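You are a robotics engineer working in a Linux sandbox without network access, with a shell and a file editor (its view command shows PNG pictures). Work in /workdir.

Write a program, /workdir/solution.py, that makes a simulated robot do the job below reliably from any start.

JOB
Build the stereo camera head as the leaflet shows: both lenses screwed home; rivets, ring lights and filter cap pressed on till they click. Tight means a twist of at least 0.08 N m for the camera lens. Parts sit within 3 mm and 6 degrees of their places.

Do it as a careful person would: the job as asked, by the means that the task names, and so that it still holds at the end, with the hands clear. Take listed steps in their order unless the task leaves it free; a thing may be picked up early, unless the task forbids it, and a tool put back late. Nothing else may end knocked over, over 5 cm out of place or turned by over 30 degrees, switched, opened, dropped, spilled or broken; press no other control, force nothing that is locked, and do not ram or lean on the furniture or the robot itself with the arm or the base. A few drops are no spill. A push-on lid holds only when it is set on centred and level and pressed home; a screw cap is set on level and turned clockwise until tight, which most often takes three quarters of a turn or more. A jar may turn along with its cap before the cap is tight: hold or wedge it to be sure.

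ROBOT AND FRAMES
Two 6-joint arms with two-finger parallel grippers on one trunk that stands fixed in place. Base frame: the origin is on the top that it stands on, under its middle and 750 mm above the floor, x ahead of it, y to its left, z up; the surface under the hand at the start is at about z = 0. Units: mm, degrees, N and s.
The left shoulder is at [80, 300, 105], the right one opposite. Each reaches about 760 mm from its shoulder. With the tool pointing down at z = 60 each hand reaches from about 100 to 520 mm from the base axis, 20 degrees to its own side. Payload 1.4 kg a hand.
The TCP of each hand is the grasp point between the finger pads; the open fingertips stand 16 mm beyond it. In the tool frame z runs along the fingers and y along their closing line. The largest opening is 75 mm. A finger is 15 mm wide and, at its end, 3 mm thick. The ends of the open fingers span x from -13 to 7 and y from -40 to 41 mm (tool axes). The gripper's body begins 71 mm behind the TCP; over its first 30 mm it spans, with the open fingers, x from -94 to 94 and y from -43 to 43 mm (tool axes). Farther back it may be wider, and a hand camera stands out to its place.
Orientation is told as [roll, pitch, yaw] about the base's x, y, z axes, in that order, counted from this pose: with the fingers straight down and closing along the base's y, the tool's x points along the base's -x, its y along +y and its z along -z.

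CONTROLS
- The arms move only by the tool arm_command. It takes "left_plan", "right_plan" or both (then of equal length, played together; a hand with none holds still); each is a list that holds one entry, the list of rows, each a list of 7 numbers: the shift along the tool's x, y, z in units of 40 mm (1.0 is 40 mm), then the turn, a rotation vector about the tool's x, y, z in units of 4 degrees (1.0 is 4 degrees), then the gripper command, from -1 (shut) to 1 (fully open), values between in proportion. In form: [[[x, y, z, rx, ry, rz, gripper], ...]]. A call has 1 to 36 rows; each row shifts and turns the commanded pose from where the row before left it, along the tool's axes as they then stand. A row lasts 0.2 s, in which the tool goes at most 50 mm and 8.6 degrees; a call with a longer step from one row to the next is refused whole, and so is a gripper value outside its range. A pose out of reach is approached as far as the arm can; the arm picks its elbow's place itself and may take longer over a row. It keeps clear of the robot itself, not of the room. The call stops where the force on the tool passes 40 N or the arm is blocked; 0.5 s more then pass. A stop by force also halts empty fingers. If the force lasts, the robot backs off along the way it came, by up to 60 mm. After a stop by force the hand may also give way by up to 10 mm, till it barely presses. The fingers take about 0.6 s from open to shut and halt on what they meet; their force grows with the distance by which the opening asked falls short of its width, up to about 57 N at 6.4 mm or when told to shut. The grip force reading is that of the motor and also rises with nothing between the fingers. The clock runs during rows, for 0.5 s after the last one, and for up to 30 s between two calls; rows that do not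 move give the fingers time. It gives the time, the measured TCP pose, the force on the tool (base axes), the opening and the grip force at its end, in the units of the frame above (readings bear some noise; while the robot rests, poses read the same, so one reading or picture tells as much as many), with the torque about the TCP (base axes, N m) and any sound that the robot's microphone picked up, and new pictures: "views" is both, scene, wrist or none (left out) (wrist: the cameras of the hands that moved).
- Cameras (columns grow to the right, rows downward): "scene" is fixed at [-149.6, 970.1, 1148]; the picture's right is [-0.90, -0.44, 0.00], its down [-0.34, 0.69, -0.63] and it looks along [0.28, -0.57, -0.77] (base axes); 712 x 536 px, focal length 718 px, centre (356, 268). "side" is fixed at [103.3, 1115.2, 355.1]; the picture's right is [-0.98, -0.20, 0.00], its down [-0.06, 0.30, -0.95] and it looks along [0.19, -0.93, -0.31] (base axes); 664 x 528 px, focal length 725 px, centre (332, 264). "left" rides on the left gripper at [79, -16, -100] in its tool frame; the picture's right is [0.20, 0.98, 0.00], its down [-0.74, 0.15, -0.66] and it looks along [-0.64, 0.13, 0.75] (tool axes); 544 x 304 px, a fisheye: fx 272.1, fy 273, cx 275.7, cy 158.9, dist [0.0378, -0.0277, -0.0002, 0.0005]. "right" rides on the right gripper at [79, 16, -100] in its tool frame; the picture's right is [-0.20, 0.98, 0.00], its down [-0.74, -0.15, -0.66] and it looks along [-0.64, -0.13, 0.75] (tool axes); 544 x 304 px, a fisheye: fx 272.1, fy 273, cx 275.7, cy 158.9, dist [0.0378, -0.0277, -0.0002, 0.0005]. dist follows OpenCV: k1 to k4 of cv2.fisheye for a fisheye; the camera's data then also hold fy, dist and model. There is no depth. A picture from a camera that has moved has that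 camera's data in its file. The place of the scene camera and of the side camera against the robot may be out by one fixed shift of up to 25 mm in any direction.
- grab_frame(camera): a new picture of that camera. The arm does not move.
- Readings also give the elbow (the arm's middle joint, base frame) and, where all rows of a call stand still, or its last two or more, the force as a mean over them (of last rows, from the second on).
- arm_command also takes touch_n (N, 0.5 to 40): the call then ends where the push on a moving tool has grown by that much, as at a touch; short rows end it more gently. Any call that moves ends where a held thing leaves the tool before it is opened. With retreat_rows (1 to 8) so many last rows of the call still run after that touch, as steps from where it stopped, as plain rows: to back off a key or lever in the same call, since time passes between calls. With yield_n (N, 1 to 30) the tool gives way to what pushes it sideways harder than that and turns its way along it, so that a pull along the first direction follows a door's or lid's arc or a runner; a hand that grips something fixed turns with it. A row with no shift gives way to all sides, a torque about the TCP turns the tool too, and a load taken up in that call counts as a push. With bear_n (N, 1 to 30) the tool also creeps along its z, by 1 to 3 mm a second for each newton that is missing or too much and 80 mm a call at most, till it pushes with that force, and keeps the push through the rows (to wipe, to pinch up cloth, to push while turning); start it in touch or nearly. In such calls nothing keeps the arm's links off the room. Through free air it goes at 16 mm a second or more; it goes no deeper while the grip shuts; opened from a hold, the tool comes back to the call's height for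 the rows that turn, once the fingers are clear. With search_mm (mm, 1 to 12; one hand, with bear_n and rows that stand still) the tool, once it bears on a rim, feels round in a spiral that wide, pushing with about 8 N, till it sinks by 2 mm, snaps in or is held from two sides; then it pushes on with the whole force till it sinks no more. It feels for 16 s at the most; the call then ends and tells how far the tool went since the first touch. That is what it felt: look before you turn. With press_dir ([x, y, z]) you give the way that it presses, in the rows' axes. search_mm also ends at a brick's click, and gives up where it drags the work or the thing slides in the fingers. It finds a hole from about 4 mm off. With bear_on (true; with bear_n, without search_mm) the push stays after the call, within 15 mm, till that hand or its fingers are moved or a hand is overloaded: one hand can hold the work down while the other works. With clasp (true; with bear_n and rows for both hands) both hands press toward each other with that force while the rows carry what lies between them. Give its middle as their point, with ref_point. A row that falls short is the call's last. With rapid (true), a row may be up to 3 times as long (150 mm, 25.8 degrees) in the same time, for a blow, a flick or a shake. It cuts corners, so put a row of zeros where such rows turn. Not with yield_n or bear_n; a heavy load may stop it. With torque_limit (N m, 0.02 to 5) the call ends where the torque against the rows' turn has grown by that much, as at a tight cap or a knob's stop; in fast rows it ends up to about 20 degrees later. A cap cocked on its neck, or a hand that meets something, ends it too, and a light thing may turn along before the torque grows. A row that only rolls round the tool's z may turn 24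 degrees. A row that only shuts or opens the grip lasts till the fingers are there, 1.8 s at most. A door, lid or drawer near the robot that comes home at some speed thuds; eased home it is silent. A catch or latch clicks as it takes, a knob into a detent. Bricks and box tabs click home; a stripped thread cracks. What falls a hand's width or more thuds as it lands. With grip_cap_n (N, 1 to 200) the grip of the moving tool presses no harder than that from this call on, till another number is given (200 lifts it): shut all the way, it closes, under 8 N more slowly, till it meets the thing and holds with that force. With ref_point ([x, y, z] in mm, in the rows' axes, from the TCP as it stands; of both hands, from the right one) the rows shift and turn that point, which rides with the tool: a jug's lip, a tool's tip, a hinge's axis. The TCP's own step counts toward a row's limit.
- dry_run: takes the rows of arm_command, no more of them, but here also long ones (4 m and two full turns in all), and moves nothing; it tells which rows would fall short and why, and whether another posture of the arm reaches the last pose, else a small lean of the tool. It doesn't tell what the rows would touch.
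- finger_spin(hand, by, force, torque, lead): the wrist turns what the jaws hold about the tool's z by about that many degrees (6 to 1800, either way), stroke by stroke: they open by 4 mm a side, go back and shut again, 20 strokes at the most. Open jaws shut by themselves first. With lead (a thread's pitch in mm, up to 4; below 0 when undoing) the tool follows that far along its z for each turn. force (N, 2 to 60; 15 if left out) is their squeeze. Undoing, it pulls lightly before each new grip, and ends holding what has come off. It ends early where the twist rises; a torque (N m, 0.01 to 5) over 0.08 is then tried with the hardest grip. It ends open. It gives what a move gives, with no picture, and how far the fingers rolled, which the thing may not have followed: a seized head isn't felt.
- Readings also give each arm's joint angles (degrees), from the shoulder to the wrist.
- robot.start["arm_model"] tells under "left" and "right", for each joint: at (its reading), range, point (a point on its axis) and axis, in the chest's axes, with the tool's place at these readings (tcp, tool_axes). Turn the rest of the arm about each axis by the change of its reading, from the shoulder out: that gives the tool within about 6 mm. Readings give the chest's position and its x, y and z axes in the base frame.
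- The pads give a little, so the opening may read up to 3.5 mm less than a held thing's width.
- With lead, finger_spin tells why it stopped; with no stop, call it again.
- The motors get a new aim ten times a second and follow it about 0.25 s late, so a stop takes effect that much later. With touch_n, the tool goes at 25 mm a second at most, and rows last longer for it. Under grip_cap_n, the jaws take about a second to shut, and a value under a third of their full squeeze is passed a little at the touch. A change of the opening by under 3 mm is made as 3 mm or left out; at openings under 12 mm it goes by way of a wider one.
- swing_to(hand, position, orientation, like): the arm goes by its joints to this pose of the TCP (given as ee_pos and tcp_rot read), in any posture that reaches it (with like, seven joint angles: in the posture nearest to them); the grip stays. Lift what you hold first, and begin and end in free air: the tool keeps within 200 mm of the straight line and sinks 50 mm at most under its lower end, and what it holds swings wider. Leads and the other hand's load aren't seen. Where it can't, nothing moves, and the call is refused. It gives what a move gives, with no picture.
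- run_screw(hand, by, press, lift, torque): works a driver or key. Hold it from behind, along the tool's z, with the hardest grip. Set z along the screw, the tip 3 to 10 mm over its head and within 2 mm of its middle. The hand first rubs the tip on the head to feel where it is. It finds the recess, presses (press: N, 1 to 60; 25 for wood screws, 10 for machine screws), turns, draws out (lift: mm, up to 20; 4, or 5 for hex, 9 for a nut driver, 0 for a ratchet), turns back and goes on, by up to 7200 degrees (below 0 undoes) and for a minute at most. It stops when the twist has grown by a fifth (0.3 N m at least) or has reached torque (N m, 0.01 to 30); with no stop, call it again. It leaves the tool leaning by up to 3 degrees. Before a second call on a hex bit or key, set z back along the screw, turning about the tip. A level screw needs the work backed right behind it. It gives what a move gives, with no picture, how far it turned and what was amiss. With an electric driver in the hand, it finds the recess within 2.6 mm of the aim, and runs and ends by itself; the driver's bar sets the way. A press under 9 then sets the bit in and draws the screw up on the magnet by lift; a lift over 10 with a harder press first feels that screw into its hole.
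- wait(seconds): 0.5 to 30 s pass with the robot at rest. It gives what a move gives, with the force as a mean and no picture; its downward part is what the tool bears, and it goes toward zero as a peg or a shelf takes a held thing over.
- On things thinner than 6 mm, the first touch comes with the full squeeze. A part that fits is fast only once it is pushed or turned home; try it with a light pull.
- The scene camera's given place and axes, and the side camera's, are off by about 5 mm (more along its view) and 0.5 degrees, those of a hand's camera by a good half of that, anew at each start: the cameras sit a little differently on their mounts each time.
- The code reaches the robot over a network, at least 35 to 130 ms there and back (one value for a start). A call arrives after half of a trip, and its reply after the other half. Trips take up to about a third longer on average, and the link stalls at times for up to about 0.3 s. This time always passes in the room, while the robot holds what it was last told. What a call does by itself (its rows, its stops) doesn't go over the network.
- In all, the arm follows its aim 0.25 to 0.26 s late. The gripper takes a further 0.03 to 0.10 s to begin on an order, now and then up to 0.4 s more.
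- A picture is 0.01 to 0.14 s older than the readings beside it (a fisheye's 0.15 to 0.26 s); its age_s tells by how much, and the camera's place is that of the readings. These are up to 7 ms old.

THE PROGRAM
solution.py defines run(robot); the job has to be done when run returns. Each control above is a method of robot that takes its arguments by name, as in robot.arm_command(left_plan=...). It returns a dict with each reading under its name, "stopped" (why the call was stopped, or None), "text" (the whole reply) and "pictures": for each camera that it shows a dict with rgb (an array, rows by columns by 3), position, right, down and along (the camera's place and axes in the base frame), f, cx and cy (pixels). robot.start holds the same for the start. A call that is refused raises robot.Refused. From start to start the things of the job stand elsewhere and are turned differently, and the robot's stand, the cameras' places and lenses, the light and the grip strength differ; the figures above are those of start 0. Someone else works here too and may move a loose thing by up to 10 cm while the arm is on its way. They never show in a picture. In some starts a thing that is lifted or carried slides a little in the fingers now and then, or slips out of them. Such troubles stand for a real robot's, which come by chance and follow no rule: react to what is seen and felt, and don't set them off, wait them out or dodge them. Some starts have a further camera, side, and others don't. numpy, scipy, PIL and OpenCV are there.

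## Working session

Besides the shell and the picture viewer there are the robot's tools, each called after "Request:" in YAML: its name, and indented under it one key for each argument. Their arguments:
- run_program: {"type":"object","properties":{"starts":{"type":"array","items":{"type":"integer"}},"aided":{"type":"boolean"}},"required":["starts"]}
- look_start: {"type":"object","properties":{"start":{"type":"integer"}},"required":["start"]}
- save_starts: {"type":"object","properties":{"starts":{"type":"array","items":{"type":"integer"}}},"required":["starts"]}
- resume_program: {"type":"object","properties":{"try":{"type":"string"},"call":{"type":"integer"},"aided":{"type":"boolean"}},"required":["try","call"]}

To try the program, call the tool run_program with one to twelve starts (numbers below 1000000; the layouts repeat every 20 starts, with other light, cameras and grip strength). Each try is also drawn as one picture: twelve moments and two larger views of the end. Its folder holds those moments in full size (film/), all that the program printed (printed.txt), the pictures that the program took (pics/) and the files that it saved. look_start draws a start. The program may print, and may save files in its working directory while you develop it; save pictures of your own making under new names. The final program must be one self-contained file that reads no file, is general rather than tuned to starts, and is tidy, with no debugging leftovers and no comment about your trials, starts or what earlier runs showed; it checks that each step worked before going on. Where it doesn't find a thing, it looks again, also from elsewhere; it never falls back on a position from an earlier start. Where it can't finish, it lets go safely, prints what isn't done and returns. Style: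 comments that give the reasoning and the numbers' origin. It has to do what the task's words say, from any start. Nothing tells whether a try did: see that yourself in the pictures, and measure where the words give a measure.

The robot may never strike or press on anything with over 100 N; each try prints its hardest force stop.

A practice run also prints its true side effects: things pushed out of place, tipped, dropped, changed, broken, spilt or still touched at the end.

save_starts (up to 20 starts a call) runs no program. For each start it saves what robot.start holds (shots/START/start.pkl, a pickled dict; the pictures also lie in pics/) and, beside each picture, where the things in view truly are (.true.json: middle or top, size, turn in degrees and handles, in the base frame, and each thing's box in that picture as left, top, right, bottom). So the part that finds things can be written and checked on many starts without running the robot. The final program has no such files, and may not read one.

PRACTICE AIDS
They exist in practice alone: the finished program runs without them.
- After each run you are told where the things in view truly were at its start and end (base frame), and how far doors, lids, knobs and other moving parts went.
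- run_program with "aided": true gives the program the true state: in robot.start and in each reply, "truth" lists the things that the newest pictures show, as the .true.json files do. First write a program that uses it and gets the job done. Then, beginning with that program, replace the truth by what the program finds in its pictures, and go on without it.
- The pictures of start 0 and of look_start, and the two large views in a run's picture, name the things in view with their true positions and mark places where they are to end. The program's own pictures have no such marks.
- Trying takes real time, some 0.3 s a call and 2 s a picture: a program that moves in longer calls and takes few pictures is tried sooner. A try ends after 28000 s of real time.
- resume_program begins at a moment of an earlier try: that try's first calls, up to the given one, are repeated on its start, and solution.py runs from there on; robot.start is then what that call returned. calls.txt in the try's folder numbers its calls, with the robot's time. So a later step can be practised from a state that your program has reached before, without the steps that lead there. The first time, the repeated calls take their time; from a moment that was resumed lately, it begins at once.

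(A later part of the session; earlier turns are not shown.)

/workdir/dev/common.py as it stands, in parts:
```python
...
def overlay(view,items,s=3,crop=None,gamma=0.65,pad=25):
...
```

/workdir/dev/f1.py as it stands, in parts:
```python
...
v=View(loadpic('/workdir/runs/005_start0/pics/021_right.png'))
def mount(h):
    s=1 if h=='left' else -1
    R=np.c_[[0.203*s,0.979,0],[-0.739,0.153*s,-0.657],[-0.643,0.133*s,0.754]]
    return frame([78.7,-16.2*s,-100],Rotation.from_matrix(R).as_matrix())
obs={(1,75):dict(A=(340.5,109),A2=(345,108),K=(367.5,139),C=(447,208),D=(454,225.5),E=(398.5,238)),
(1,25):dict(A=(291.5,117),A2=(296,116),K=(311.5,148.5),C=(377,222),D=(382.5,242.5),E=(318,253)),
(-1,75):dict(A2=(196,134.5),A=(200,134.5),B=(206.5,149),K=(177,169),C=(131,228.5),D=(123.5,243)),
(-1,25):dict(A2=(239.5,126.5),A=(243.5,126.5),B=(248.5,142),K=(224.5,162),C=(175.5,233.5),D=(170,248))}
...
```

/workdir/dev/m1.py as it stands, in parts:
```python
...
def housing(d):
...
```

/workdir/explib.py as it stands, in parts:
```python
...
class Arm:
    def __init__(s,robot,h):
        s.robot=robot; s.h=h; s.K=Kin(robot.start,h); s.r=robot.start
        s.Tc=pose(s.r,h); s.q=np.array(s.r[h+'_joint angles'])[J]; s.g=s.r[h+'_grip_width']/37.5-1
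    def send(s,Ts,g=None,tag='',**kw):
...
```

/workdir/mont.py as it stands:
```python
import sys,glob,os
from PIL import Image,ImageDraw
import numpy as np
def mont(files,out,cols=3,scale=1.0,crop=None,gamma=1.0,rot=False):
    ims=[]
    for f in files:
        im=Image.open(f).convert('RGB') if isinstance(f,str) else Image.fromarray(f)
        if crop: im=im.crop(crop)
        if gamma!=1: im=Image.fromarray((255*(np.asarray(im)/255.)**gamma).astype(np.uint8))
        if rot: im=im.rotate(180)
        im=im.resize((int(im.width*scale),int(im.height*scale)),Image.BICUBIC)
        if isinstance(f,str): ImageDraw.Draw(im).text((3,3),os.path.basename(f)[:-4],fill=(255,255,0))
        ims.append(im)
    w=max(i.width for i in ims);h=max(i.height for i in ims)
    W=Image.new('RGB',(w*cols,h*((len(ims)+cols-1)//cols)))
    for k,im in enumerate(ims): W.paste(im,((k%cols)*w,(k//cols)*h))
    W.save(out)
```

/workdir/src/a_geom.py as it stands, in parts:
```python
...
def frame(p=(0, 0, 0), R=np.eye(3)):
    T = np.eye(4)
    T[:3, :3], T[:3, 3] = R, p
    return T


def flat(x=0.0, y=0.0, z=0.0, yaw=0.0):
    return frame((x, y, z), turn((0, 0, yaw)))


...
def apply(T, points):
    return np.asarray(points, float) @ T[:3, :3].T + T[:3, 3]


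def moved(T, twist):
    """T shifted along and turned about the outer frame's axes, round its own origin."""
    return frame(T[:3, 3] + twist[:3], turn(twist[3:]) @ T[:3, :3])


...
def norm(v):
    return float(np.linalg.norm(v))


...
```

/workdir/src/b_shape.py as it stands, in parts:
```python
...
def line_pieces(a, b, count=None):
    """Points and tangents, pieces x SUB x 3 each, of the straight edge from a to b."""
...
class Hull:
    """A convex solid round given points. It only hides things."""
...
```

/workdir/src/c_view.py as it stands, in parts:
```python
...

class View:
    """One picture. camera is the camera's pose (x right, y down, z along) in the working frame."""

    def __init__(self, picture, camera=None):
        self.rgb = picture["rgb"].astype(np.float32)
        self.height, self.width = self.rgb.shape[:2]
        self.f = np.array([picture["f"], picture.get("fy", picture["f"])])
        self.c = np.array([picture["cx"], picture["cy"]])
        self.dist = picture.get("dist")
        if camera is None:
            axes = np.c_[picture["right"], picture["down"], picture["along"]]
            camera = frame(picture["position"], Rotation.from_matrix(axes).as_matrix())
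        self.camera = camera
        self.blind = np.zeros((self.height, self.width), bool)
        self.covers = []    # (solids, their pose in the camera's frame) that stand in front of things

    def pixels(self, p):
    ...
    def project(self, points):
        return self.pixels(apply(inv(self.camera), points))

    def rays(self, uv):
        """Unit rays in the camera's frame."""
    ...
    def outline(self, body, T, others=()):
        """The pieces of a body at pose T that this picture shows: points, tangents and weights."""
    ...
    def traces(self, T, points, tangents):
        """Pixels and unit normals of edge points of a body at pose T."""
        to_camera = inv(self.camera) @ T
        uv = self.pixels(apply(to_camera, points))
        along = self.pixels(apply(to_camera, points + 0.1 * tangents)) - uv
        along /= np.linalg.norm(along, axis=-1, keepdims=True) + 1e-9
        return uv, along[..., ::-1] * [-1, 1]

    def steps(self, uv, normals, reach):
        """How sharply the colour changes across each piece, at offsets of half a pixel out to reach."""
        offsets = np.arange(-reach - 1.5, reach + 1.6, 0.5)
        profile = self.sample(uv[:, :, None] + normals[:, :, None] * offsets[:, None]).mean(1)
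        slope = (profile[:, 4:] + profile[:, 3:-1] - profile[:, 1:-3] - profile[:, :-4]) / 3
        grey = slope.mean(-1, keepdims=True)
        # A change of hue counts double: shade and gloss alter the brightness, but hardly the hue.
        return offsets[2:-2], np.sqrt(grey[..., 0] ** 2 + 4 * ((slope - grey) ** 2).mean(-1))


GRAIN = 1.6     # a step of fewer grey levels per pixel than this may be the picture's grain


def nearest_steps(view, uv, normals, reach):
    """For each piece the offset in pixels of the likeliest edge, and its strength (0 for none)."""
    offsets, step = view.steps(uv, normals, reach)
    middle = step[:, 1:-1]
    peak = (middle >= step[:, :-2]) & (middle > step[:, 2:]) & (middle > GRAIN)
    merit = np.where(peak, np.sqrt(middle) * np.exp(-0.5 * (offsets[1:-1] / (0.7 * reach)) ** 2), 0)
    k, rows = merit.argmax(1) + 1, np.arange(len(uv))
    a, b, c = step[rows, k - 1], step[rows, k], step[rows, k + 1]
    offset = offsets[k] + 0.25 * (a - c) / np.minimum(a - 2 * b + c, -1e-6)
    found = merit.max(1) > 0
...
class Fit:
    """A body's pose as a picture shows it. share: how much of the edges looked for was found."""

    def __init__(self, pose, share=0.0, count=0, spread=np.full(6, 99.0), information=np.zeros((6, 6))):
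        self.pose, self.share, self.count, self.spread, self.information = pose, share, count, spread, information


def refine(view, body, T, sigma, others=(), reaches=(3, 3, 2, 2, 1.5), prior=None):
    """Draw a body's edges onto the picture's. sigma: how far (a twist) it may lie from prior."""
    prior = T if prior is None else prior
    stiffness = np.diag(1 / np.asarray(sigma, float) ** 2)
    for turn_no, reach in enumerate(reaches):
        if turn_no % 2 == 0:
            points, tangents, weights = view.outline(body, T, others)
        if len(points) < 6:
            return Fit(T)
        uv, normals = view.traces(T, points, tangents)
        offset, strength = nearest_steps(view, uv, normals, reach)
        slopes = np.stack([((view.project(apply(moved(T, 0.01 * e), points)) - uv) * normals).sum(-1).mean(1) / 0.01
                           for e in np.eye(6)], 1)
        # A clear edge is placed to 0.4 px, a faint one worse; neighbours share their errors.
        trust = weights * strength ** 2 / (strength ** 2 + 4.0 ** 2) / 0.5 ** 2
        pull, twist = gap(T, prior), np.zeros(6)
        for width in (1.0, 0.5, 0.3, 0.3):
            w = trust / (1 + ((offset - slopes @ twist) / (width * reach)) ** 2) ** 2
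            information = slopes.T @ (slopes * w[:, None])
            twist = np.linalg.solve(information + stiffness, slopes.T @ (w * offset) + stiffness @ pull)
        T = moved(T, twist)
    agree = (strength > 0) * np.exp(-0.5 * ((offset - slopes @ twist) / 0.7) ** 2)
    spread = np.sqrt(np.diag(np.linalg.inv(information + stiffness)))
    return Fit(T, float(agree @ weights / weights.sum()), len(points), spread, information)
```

```bash
cd /workdir/dev; cat > f2.py <<'EOF'
from f1 import *
v.camera=mount('right')
print(v.camera)
for w in (75,25):
  for s in (1,-1): print(w,s,v.project(np.array([[4,s*w/2,16],[-5,s*w/2,16],[0,s*w/2,0]])).ravel())
o=v.camera[:3,3]
for sg in (1,-1):
  for k in obs[(sg,75)]:
    d1=v.rays(np.array(obs[(sg,75)][k]))@v.camera[:3,:3].T; d2=v.rays(np.array(obs[(sg,25)][k]))@v.camera[:3,:3].T
    t,*_=np.linalg.lstsq(np.c_[d1,-d2],[0,sg*25,0],rcond=None); print(sg,k,o+d1*t[0]-[0,sg*37.5,0],o+d2*t[1]-[0,sg*12.5,0])
EOF
python3 f2.py
```

```text
[[  -0.2    -0.74   -0.64   78.7 ]
 [   0.98   -0.15   -0.13   16.2 ]
 [  -0.     -0.66    0.75 -100.  ]
 [   0.      0.      0.      1.  ]]
75 1 [347.31 110.48 348.12 125.06 354.79 135.61]
75 -1 [205.87 134.96 211.54 147.79 202.49 160.24]
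25 1 [298.55 118.23 301.18 132.48 302.13 143.89]
25 -1 [250.57 126.56 254.9  140.2  250.32 152.28]
1 A [ 5.32 -3.39 16.24] [ 5.28 -3.39 16.22]
1 A2 [ 5.52 -1.06 16.21] [ 5.45 -1.06 16.17]
1 K [ 3.48  3.96 -8.13] [ 3.24  3.96 -8.33]
1 C [  5.31  21.25 -51.98] [  5.35  21.25 -51.91]
1 D [  4.14  21.5  -58.46] [  3.95  21.51 -58.81]
1 E [  5.39   1.41 -59.12] [  5.14   1.42 -59.58]
-1 A2 [ 4.64 -5.98 17.37] [ 4.46 -5.98 17.26]
-1 A [ 3.62 -4.16 18.19] [ 3.48 -4.16 18.1 ]
-1 B [-6.9  -4.31 18.35] [-7.07 -4.31 18.23]
-1 K [  2.96 -11.12  -7.19] [  2.69 -11.12  -7.41]
-1 C [ -3.35 -31.42 -36.59] [ -5.1  -31.89 -39.48]
-1 D [ -1.32 -30.59 -45.98] [ -2.57 -30.86 -48.26]
```

```bash
cd /workdir/dev; cat > f3.py <<'EOF'
from f1 import *
def edges(sh,w):
    A=np.r_[sh[0],sh[1],sh[2]]; A2=A+[0,sh[3],0]; B=np.r_[sh[4],sh[1],sh[2]]; K=np.r_[sh[5:8]]; C=np.r_[sh[8:10],-36]; F=np.r_[sh[10],sh[11],-30]
    P=[];T=[]
    for s in (1,-1):
        for a,b,n in[(A,A2,1),(A2,K,6),(K,C,7),(A,B,2),(B,F,12)]:
            p,t=line_pieces(a*[1,s,1]+[0,s*w/2,0],b*[1,s,1]+[0,s*w/2,0],n); P.append(p);T.append(t)
    return np.concatenate(P),np.concatenate(T)
data=[];cams=[]
for st in (0,7,12,14):
    log=pickle.load(open(f'/workdir/runs/005_start{st}/log.pkl','rb'))
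    for h in('left','right'):
        cams.append(h); seen=0
        for e in log:
            p=e['r'].get('pictures',{}).get(h)
            w=e['r'][h+'_grip_width']
            if p is not None and w>45 and (w<60 or seen<4): data.append((len(cams)-1,View(p),w)); seen+=1
sh=np.array([4.5,0.3,16.5,2.3,-6.5,3.5,7.5,-8,4,19,-36,0.3]); cam=np.zeros((len(cams),6))
I=np.eye(4)
# coarse init
for c,h in enumerate(cams):
    best=(-1,)
    for dx in np.arange(-6,6.1,1):
        for dy in np.arange(-6,6.1,1):
            sc=0
            for cc,v,w in data:
                if cc!=c: continue
                v.camera=mount(h)@frame([dx,dy,0]); uv,n=v.traces(I,*edges(sh,w)); o,s=v.steps(uv,n,1); sc+=np.minimum(s.max(1),15).mean()
            if sc>best[0]: best=(sc,dx,dy)
    cam[c,:3]=mount(h)[:3,:3]@[best[1],best[2],0]
for it,reach in enumerate([4,3,2,2,2]):
    obs=[]
    for c,v,w in data:
        v.camera=moved(mount(cams[c]),cam[c]); uv,n=v.traces(I,*edges(sh,w)); o,s=nearest_steps(v,uv,n,reach); obs.append((uv+n*o[:,None,None],n,s/(s+15)))
    def res(x):
        s=x[:12]; cm=x[12:].reshape(-1,6); r=[(cm/[2.5,2.5,2.5,.3,.3,.3]).ravel()*0.3]
        for (c,v,w),(u,n,wt) in zip(data,obs):
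            v.camera=moved(mount(cams[c]),cm[c]); r.append(((v.project(edges(s,w)[0])-u)*n).sum(-1).mean(1)*wt)
        return np.concatenate(r)
    s=least_squares(res,np.r_[sh,cam.ravel()],loss='soft_l1',f_scale=0.2,max_nfev=6); sh=s.x[:12]; cam=s.x[12:].reshape(-1,6)
    print(sh,np.median(np.abs(s.fun)))
print(cam)
r=s.fun[48:].reshape(len(data),-1)
print(np.median(r[[cams[d[0]]=='left' for d in data]],0)); print(np.median(r[[cams[d[0]]=='right' for d in data]],0))
EOF
time python3 f3.py
```

```text
[  4.75  -0.08  16.62   2.76  -6.86   4.03   7.43  -8.15   4.08  18.63 -36.55  -0.26] 0.25817272110654027
[  5.48  -0.05  15.47   2.75  -7.71   6.33   6.88 -11.8    6.44  16.77 -43.49   1.05] 0.14963503633082254
[  5.64  -0.09  15.35   2.78  -7.34   5.78   7.4  -11.54   6.14  17.21 -45.76   1.64] 0.07213505166736706
[  5.88  -0.03  16.21   2.8   -7.05   5.86   7.53 -10.6    6.17  17.75 -47.46   1.97] 0.06402920183782064
[  5.88  -0.04  16.53   2.8   -7.07   5.84   7.54 -10.26   6.14  17.92 -47.86   2.02] 0.06270251212735092
[[-1.25 -0.22 -3.12 -0.1   0.05  0.22]
 [ 2.11  2.79 -1.43 -0.44 -0.2  -0.01]
 [ 0.32  1.15  2.25 -0.36 -0.24  0.12]
 [ 0.12 -0.33 -2.47 -0.22  0.2  -0.36]
 [-1.77 -0.8   4.22  0.01  0.29 -0.09]
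 [ 2.94 -0.85 -1.17 -0.14 -0.02 -0.24]
 [-3.33 -2.28  0.55 -0.18  0.03  0.46]
 [ 0.54  2.31  1.45 -0.01  0.23 -0.06]]
[-0.04 -0.06 -0.01  0.   -0.03 -0.02  0.02  0.05 -0.02  0.01  0.05  0.01 -0.01 -0.01 -0.05  0.03  0.5   0.28 -0.04 -0.14 -0.13 -0.11 -0.12 -0.04 -0.04 -0.03  0.06  0.05 -0.04  0.   -0.04 -0.04  0.    0.01  0.01  0.02
  0.02  0.03  0.02  0.01 -0.02 -0.   -0.12 -0.13 -0.31 -0.04  0.14  0.27  0.29  0.24  0.15  0.05 -0.01 -0.05 -0.11 -0.23]
[ 0.07  0.03  0.03  0.03  0.01  0.01  0.03 -0.01 -0.03 -0.03 -0.02 -0.01  0.01  0.01  0.09  0.15  0.2   0.04 -0.14 -0.31 -0.25 -0.22 -0.15 -0.08 -0.01  0.04  0.16  0.24 -0.07  0.05  0.02  0.04  0.03  0.05  0.01 -0.04
 -0.02 -0.01 -0.01  0.01  0.02  0.    0.11 -0.02 -0.45 -0.24  0.01  0.13  0.09  0.1   0.06  0.03 -0.01 -0.   -0.06 -0.14]
real	0m21.626s
user	0m23.452s
sys	0m0.172s
```

```bash
cd /workdir; python3 - <<'EOF'
s=open('src/b_shape.py').read()
s+='''

class Fingers:
    """Both fingers in the tool's frame, as the hand camera's pictures show them: wedges 13 mm wide
    and 2.8 mm thick at the tip, with an upright front and a back that slopes away from the camera."""

    TIP = 16.0
    LEVELS = [(TIP, -7.0, 2.8, 2.8), (-10.7, -30.7, 7.5, 5.0), (-52.0, -68.0, 24.3, 14.0), (-66.0, -68.0, 25.5, 14.0)]
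    FRONT = 5.9     # LEVELS: z, x of the back, thickness at the front and at the back

    def __init__(self, opening, margin=0.0):
        self.prisms, runs = [], []
        for side in (1, -1):
            def at(x, y, z):
                return np.array([x, side * (opening / 2 + y), z])
            rings = [[at(self.FRONT + margin, -margin, z), at(self.FRONT + margin, front + margin, z),
                      at(back - margin, -margin, z), at(back - margin, rear + margin, z)]
                     for z, back, front, rear in self.LEVELS]
            for corner in rings[0]:
                corner[2] += margin
            self.prisms += [Hull(rings[0] + rings[1]), Hull(rings[1] + rings[2] + rings[3])]
            tip, knee, root = rings[:3]
            runs += [line_pieces(tip[0], tip[1]), line_pieces(tip[0], tip[2]), line_pieces(tip[1], knee[1]),
                     line_pieces(knee[1], (2 * root[1] + knee[1]) / 3), line_pieces(tip[2], knee[2])]
        points, tangents = (np.concatenate(part) for part in zip(*runs))
        self.edges = points, tangents, np.ones(len(points))

    def seen_from(self, eye):
        return self.edges
'''
open('src/b_shape.py','w').write(s)
s=open('src/c_view.py').read()
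i=s.index('def refine(')
s=s[:i]+'''def spread(shift, rise, tilt, yaw):
    """Covariance of a twist from its standard deviations in mm and degrees."""
    return np.diag(np.square([shift, shift, rise, tilt, tilt, yaw], dtype=float))


def pixel_slopes(view, T, points):
    """How the pixels of a body's points go with a twist of the body."""
    uv = view.project(apply(T, points))
    return np.stack([(view.project(apply(moved(T, 0.01 * e), points)) - uv) / 0.01 for e in np.eye(6)], -1)


def refine(view, body, T, doubt, others=(), reaches=(3, 2, 2, 1.5), prior=None):
    """Draw a body's edges onto the picture's. doubt: covariance of its pose round prior."""
    prior = T if prior is None else prior
    stiffness = np.linalg.inv(doubt)
    for turn_no, reach in enumerate(reaches):
        if turn_no % 2 == 0:
            points, tangents, weights = view.outline(body, T, others)
            if len(points) < 6:
                return Fit(T)
            shifts = pixel_slopes(view, T, points.mean(1))
        uv, normals = view.traces(T, points, tangents)
        slopes = np.einsum("nk,nkj->nj", normals.mean(1), shifts)
        offset, strength = nearest_steps(view, uv, normals, reach)
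        # A clear edge is placed to 0.5 px, counting what its neighbours share; a faint one worse.
        trust = weights * strength ** 2 / (strength ** 2 + 4.0 ** 2) / 0.5 ** 2
        pull, twist = gap(T, prior), np.zeros(6)
        for width in (1.0, 0.6, 0.4, 0.4):
            w = trust / (1 + ((offset - slopes @ twist) / (width * reach)) ** 2) ** 2
            information = slopes.T @ (slopes * w[:, None])
            twist = np.linalg.solve(information + stiffness, slopes.T @ (w * offset) + stiffness @ pull)
        T = moved(T, twist)
    agree = strength / (strength + 1.0) * np.exp(-0.5 * ((offset - slopes @ twist) / 0.7) ** 2)
    return Fit(T, float(agree @ weights / weights.sum()), len(points), information)


def search(view, body, T, doubt, others=(), tries=3):
    """Find a body that may lie many pixels from T: try poses at random within the doubt, breed the
    best against ever sharper edge maps, and refine the few that differ."""
    points, tangents, weights = view.outline(body, T, others)
    if len(points) < 8:
        return Fit(T)
    random = np.random.default_rng(0)
    some = random.permutation(np.flatnonzero(weights >= 0.5 * weights.max()))[:160]
    uv, normals = (a[:, 1] for a in view.traces(T, points[some], tangents[some]))
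    shifts = pixel_slopes(view, T, points[some, 1])
    slopes = np.einsum("nk,nkj->nj", normals, shifts)
    metric, stiffness = slopes.T @ slopes / len(some), np.linalg.inv(doubt)
    way = np.round(np.arctan2(normals[:, 1], normals[:, 0]) * WAYS / np.pi).astype(int) % WAYS
    twists = random.multivariate_normal(np.zeros(6), 1.3 * doubt, 3000)
    for level, (blur, keep) in enumerate(zip(BLURS, (40, 24, 24))):
        at = (uv + np.tensordot(twists, shifts, (1, 2)) + 0.5).astype(int)
        merit = view.edge_maps()[level][way, at[..., 1].clip(0, view.height - 1), at[..., 0].clip(0, view.width - 1)]
        merit = merit.mean(1) - 0.002 * ((twists @ stiffness) * twists).sum(1)
        best = []
        for twist in twists[np.argsort(-merit)[:600]]:
            # Near copies of a better pose would crowd out the other candidates.
            if len(best) < keep and all((twist - b) @ metric @ (twist - b) > (0.7 * blur) ** 2 for b in best):
                best.append(twist)
        step = np.linalg.inv(stiffness + metric / (0.45 * blur) ** 2)
        twists = (np.array(best)[:, None] + random.multivariate_normal(np.zeros(6), step, 60)).reshape(-1, 6)
    fits = [refine(view, body, moved(T, twist), doubt, others, prior=T) for twist in best[:tries]]
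    return max(fits, key=lambda f: f.share * min(1, f.count / (0.6 * len(points)))
               - 0.002 * gap(T, f.pose) @ stiffness @ gap(T, f.pose))
'''
s=s.replace('''    def __init__(self, pose, share=0.0, count=0, spread=np.full(6, 99.0), information=np.zeros((6, 6))):
        self.pose, self.share, self.count, self.spread, self.information = pose, share, count, spread, information''','''    def __init__(self, pose, share=0.0, count=0, information=np.zeros((6, 6))):
        self.pose, self.share, self.count, self.information = pose, share, count, information''')
s=s.replace('''class View:''','''GRAIN = 1.6             # a step of fewer grey levels per pixel than this may be the picture's grain
WAYS = 8                # directions of edges that the search tells apart
BLURS = (6, 3, 1.5)     # pixels by which an edge may be missed in the search's three rounds


def step_size(slope):
    """Size of a change of colour. Hue counts double: shade and gloss hardly alter it."""
    grey = slope.mean(-1, keepdims=True)
    return np.sqrt(grey[..., 0] ** 2 + 4 * ((slope - grey) ** 2).mean(-1))


class View:''')
s=s.replace('''        grey = slope.mean(-1, keepdims=True)
        # A change of hue counts double: shade and gloss alter the brightness, but hardly the hue.
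        return offsets[2:-2], np.sqrt(grey[..., 0] ** 2 + 4 * ((slope - grey) ** 2).mean(-1))


GRAIN = 1.6     # a step of fewer grey levels per pixel than this may be the picture's grain
''','''        return offsets[2:-2], step_size(slope)

    def edge_maps(self):
        """For each blur and direction: how clearly an edge runs that way near each pixel, 0 to 1."""
        if self.maps is None:
            smooth = cv2.GaussianBlur(self.rgb, (0, 0), 0.9)
            dx, dy = (cv2.Sobel(smooth, cv2.CV_32F, k, 1 - k, scale=1 / 8) for k in (1, 0))
            xx, yy = step_size(dx) ** 2, step_size(dy) ** 2
            xy = (step_size(dx + dy) ** 2 - xx - yy) / 2
            size = np.sqrt(xx + yy)
            clear = np.maximum(size - 1.0, 0) / (size + 3.0)
            sharp = []
            for a in np.arange(WAYS) * np.pi / WAYS:
                c, s = math.cos(a), math.sin(a)
                sharp.append(clear * ((c * c * xx + 2 * c * s * xy + s * s * yy) / (xx + yy + 1e-6)) ** 3)
            self.maps = []
            for blur in BLURS:
                reach = np.ones((2 * int(blur / 2) + 1,) * 2, np.uint8)
                self.maps.append(np.array([cv2.GaussianBlur(cv2.dilate(m, reach), (0, 0), blur / 3) for m in sharp]))
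        return self.maps
''')
s=s.replace('''        self.blind = np.zeros((self.height, self.width), bool)
''','''        self.blind = np.zeros((self.height, self.width), bool)
        self.maps = None
''')
open('src/c_view.py','w').write(s)
EOF
cat >> dev/common.py <<'EOF'
def mount0(h):
    s=1 if h=='left' else -1
    R=np.c_[[0.203*s,0.979,0],[-0.739,0.153*s,-0.657],[-0.643,0.133*s,0.754]]
    return frame([78.7,-16.2*s,-100],Rotation.from_matrix(R).as_matrix())
def rpose(r,h):
    return frame(r[h+'_ee_pos'],Rotation.from_euler('xyz',r[h+'_tcp_rot'],degrees=True).as_matrix()@FINGERS_DOWN)
def logviews(run,h):
    log=pickle.load(open(f'/workdir/runs/{run}/log.pkl','rb')); E=[e['r'] for e in log if h in e['r'].get('pictures',{})]
    r=[r for r in E if r[h+'_grip_width']>70]
    Ms=[]
    for x in r[:5]:
        v=View(x['pictures'][h],mount0(h)); f=search(v,Fingers(x[h+'_grip_width']),np.eye(4),np.diag(np.square([2.5,2.5,2.5,.3,.3,.3]))); Ms.append((f.share,f.pose))
    M=inv(max(Ms,key=lambda a:a[0])[1])@mount0(h)
    out=[]
    for x in E:
        v=View(x['pictures'][h],rpose(x,h)@M); v.covers=[(Fingers(x[h+'_grip_width'],0.8).prisms,inv(M))]; v.blind[256:]=True; v.r=x; v.M=M; out.append(v)
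    return out,[(round(a,2),gap(np.eye(4),b)) for a,b in Ms]
def camdoubt(view,T,mm=5,deg=2.5):
    # object twist caused by tool error about the TCP
    tcp=(view.camera@inv(view.M))[:3,3]; d=T[:3,3]-tcp
    A=np.eye(6); A[:3,3:]=-np.array([[0,-d[2],d[1]],[d[2],0,-d[0]],[-d[1],d[0],0]])*np.pi/180
    return A@spread(mm,mm,deg,deg)@A.T
def truth(run,name):
    s=int(run.split('start')[1])%20; T={}
    for f in glob.glob(f'/workdir/shots/{s}/pics/*.true.json'):
        for t in json.load(open(f))['things']:
            if t['name']==name: T[tuple(t['centre'])]=flat(*t['centre'][:2],t['foot_top_z'][0],t['yaw'])
    return list(T.values())
def bundle(make,D,free,items,rounds=(3,2,2,1.5),sig=3.0):
    """items: [view,T,doubt,prior,others]"""
    D=dict(D); D0=dict(D)
    for reach in rounds:
        B=make(D); Bp=[make({**D,k:D[k]+1e-3}) for k in free]
        H=np.eye(len(free))/sig**2; g=np.array([D0[k]-D[k] for k in free])/sig**2; shares=[]
        for it in items:
            v,T,doubt,prior,others=it
            f=refine(v,B,T,doubt,others,prior=prior,reaches=(reach,reach)); it[1]=T=f.pose; shares.append(f.share)
            p,t,w=v.outline(B,T,others)
            if len(p)<8: continue
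            uv,n=v.traces(T,p,t); o,s=nearest_steps(v,uv,n,reach)
            Jp=np.einsum('nk,nkj->nj',n.mean(1),pixel_slopes(v,T,p.mean(1))); Jd=[]
            eye=(inv(T)@v.camera)[:3,3]
            for b in Bp:
                p2=b.seen_from(eye)[0]; d=np.linalg.norm(p[:,None,1]-p2[None,:,1],axis=-1); k=d.argmin(1)
                Jd.append(np.where(d.min(1)<0.01,((v.project(apply(T,p2[k]))-uv)*n).sum(-1).mean(1)/1e-3,0))
            Jd=np.array(Jd).T; W=w*s**2/(s**2+16)/0.25/(1+(o/(0.7*reach))**2)**2
            S=np.linalg.inv(doubt); Hpp=Jp.T@(Jp*W[:,None])+S; Hdp=Jd.T@(Jp*W[:,None]); gp=Jp.T@(W*o)+S@gap(T,prior)
            H+=Jd.T@(Jd*W[:,None])-Hdp@np.linalg.solve(Hpp,Hdp.T); g+=Jd.T@(W*o)-Hdp@np.linalg.solve(Hpp,gp)
        d=np.linalg.solve(H,g); sd=np.sqrt(np.diag(np.linalg.inv(H)))
        for k,x in zip(free,d): D[k]+=x
    print(' '.join(f'{k}={D[k]:.2f}({s:.2f})' for k,s in zip(free,sd)),'share %.2f'%np.mean(shares))
    return D
EOF
cat > dev/m2.py <<'EOF'
from m1 import *
D.update(floor=10,st=18,pt=33,sz=18,post=17,hx=89,hy=32)
items=[]
B=housing(D)
for run in ['004_start4','005_start0','005_start12','005_start7','005_start14']:
    vs,ms=logviews(run,'left'); print(ms[:3])
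    T=truth(run,'camera housing')[0]
    for v in vs:
        if len(v.outline(B,T)[0])<330: continue
        t=time.time(); d=camdoubt(v,T); f=search(v,B,T,d); 
        print(run,'%.2f'%(time.time()-t),gap(T,f.pose),'%.2f'%f.share,f.count)
        items.append([v,f.pose,d,T,()])
mont([overlay(i[0],[(B,i[1])],1) for i in items[:20]],'/workdir/tmp/a.png',4,0.8)
pickle.dump([i[1] for i in items],open('/workdir/tmp/h.pkl','wb'))
D=bundle(housing,D,[k for k in D if k!='posttop'],items,(4,3,3,2,2,1.5,1.5))
B=housing(D)
mont([overlay(i[0],[(B,i[1])],3,'auto',pad=5) for i in items[1:3]],'/workdir/tmp/b.png',2,1)
EOF
cd dev; time python3 m2.py
```

```text
[(0.75, array([-4.67, -2.33, -1.15,  0.01, -0.04,  0.06])), (0.75, array([-4.66, -2.34, -1.11,  0.04, -0.01,  0.04])), (0.77, array([-4.79, -2.34, -0.91, -0.03, -0.1 , -0.02]))]
004_start4 0.19 [-9.86 13.48 -3.6   1.74  6.1  -0.92] 0.56 643
004_start4 0.16 [-3.   12.32 -4.33  2.99  3.93 -0.99] 0.51 658
004_start4 0.16 [-4.17 11.46 -1.91  2.33  6.02 -0.8 ] 0.52 605
004_start4 0.15 [-3.69 11.15  2.9   3.15  5.11 -0.91] 0.51 477
004_start4 0.15 [-3.3   9.6  -1.12  3.08  5.75 -1.18] 0.47 435
004_start4 0.15 [-1.86 12.22 -9.09  3.93  5.74 -0.2 ] 0.56 458
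004_start4 0.15 [-0.47 19.13  4.33  5.18  4.56 -1.2 ] 0.55 505
004_start4 0.13 [ 2.64 21.44  1.67  5.46  4.23 -1.23] 0.58 508
[(0.81, array([ 1.62,  0.39,  2.27,  0.1 , -0.29,  0.02])), (0.82, array([ 1.64,  0.37,  2.15,  0.14, -0.36, -0.  ])), (0.78, array([ 1.62,  0.36,  2.33,  0.18, -0.32,  0.  ]))]
005_start0 0.12 [ -0.7  -10.03   1.14  -2.91  -0.61   0.07] 0.57 471
005_start0 0.14 [ -4.93 -12.47  -5.99  -2.99   0.32   0.44] 0.49 560
005_start0 0.15 [ -5.22 -10.16  -5.79  -2.79   0.59  -0.36] 0.53 582
005_start0 0.15 [ -8.25 -10.47  -5.65  -2.85   1.99  -0.7 ] 0.49 665
005_start0 0.15 [ -7.46 -11.13  -6.44  -2.84   0.92   0.06] 0.51 641
005_start0 0.15 [ -7.05 -11.13  -6.62  -2.66   0.6    0.24] 0.52 577
005_start0 0.15 [ -7.88 -10.38  -6.29  -2.56   0.87   0.23] 0.50 597
005_start0 0.16 [-8.77 -7.27  1.04 -1.76  1.84 -1.11] 0.51 603
[(0.8, array([ 1.51,  0.62, -4.72, -0.07, -0.34,  0.01])), (0.82, array([ 1.48,  0.65, -4.66, -0.08, -0.32,  0.02])), (0.77, array([ 1.44,  0.63, -4.53, -0.04, -0.33,  0.04]))]
005_start12 0.15 [-2.51  0.38  3.57 -0.59 -2.09 -2.14] 0.55 553
005_start12 0.15 [ -0.43 -14.68   3.66  -3.33  -2.23  -1.74] 0.57 680
005_start12 0.15 [  0.96 -14.06  -1.2   -2.36  -1.37  -2.14] 0.63 614
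005_start12 0.15 [ -2.45 -17.65   2.8   -3.62  -1.98  -1.74] 0.51 628
005_start12 0.15 [ -3.16 -17.35   3.31  -3.46  -0.8   -2.53] 0.50 562
005_start12 0.16 [ -0.54 -18.93   0.92  -4.13  -0.4   -2.73] 0.54 503
005_start12 0.17 [ -2.81 -17.46   3.16  -3.72  -0.51  -2.73] 0.54 581
005_start12 0.16 [  1.13 -14.46   6.41  -2.27  -2.2   -2.07] 0.53 579
[(0.81, array([ 0.39, -1.62, -2.26,  0.33, -0.09, -0.11])), (0.81, array([ 0.41, -1.58, -2.38,  0.27, -0.11, -0.08])), (0.79, array([ 0.43, -1.63, -2.35,  0.31, -0.09, -0.11]))]
005_start7 0.15 [ 3.43 -5.76 -0.08 -1.91 -2.63 -0.93] 0.57 673
005_start7 0.14 [ -4.41 -14.73   3.69  -3.32   1.46  -1.09] 0.54 394
005_start7 0.18 [ -3.45 -15.24  -0.32  -4.54  -1.07  -0.96] 0.54 671
005_start7 0.17 [ -7.66 -16.69   2.9   -3.3   -0.63  -0.99] 0.55 615
005_start7 0.15 [ -7.19 -16.51   2.1   -3.29  -0.55  -0.89] 0.58 571
005_start7 0.17 [ -7.44 -16.61   2.07  -3.36  -0.64  -0.8 ] 0.62 426
005_start7 0.15 [ -8.37 -17.61   1.75  -3.85   2.25  -1.56] 0.60 279
005_start7 0.17 [ -2.96 -14.84   7.07  -1.48  -2.02  -0.69] 0.50 648
[(0.78, array([ 3.99,  2.62, -1.48,  0.28, -0.2 , -0.13])), (0.8, array([ 3.83,  2.65, -1.2 ,  0.21, -0.28, -0.2 ])), (0.81, array([ 3.86,  2.62, -1.23,  0.28, -0.26, -0.14]))]
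005_start14 0.15 [-0.47  4.75 -3.06  2.25 -0.98  3.57] 0.56 710
005_start14 0.13 [ 4.71  5.13 -7.42  0.16  0.39  3.01] 0.63 420
005_start14 0.17 [-3.06  5.28 -2.33  1.51 -0.47  3.17] 0.56 747
005_start14 0.15 [-7.16  1.76 -0.39  1.81  1.16  3.22] 0.63 508
floor=10.75(0.10) wall=2.68(0.01) post=15.05(0.02) hd=6.49(0.04) hx=90.72(0.03) hy=32.63(0.03) p1=33.61(0.02) p2=66.68(0.03) sd=8.52(0.04) st=18.18(0.05) pd=3.89(0.03) pt=34.94(0.06) so=27.34(0.04) si=21.16(0.06) sz=18.84(0.04) share 0.60
real	1m25.045s
user	1m31.609s
sys	0m0.999s
```

View /workdir/tmp/b.png

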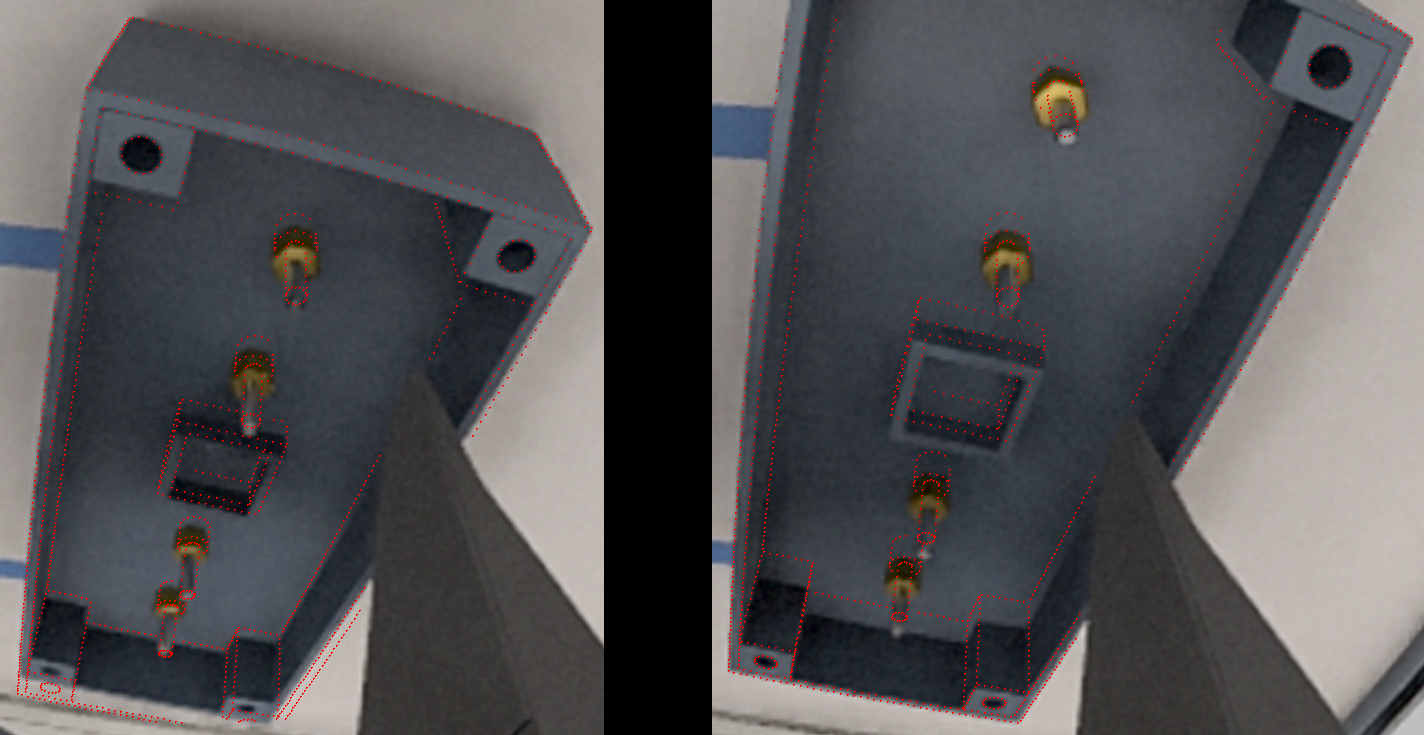

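```bash
cd /workdir/dev; sed -i 's/^D.update.*/D.update(floor=16,st=24,pt=40,sz=24,post=15,hx=90,hy=33,p1=34,p2=66,wall=3,hd=6.5,pd=3.8,sd=8.5)/; s/print(ms\[:3\])//; s/if len(v.outline(B,T)\[0\])<330/if len(v.outline(B,T)[0])<300/; s/^D=bundle.*/D=bundle(housing,D,[k for k in D if k!="posttop"],[i for i,s in zip(items,S) if s>0.55],(3,2,2,1.5,1.5))/; s/^items=\[\]/items=[];S=[]/; s/items.append(\[v,f.pose,d,T,()\])/items.append([v,f.pose,d,T,()]);S.append(f.share)/; s/^        print(run.*/        print("%.2f"%f.share,end=" ")/' m2.py; time python3 m2.py
```

```text
0.62 0.60 0.60 0.60 0.56 0.67 0.62 0.64 0.62 0.56 0.60 0.57 0.59 0.59 0.59 0.55 0.60 0.63 0.69 0.58 0.58 0.61 0.62 0.58 0.64 0.58 0.59 0.64 0.65 0.69 0.67 0.56 0.62 0.65 0.61 0.68 floor=18.34(0.04) wall=2.67(0.01) post=15.02(0.02) hd=6.48(0.04) hx=90.75(0.03) hy=32.64(0.03) p1=33.62(0.02) p2=66.66(0.02) sd=8.55(0.03) st=25.70(0.04) pd=2.92(0.03) pt=39.89(0.04) so=27.04(0.03) si=21.46(0.04) sz=25.92(0.03) share 0.69
real	0m57.913s
user	1m4.751s
sys	0m0.779s
```

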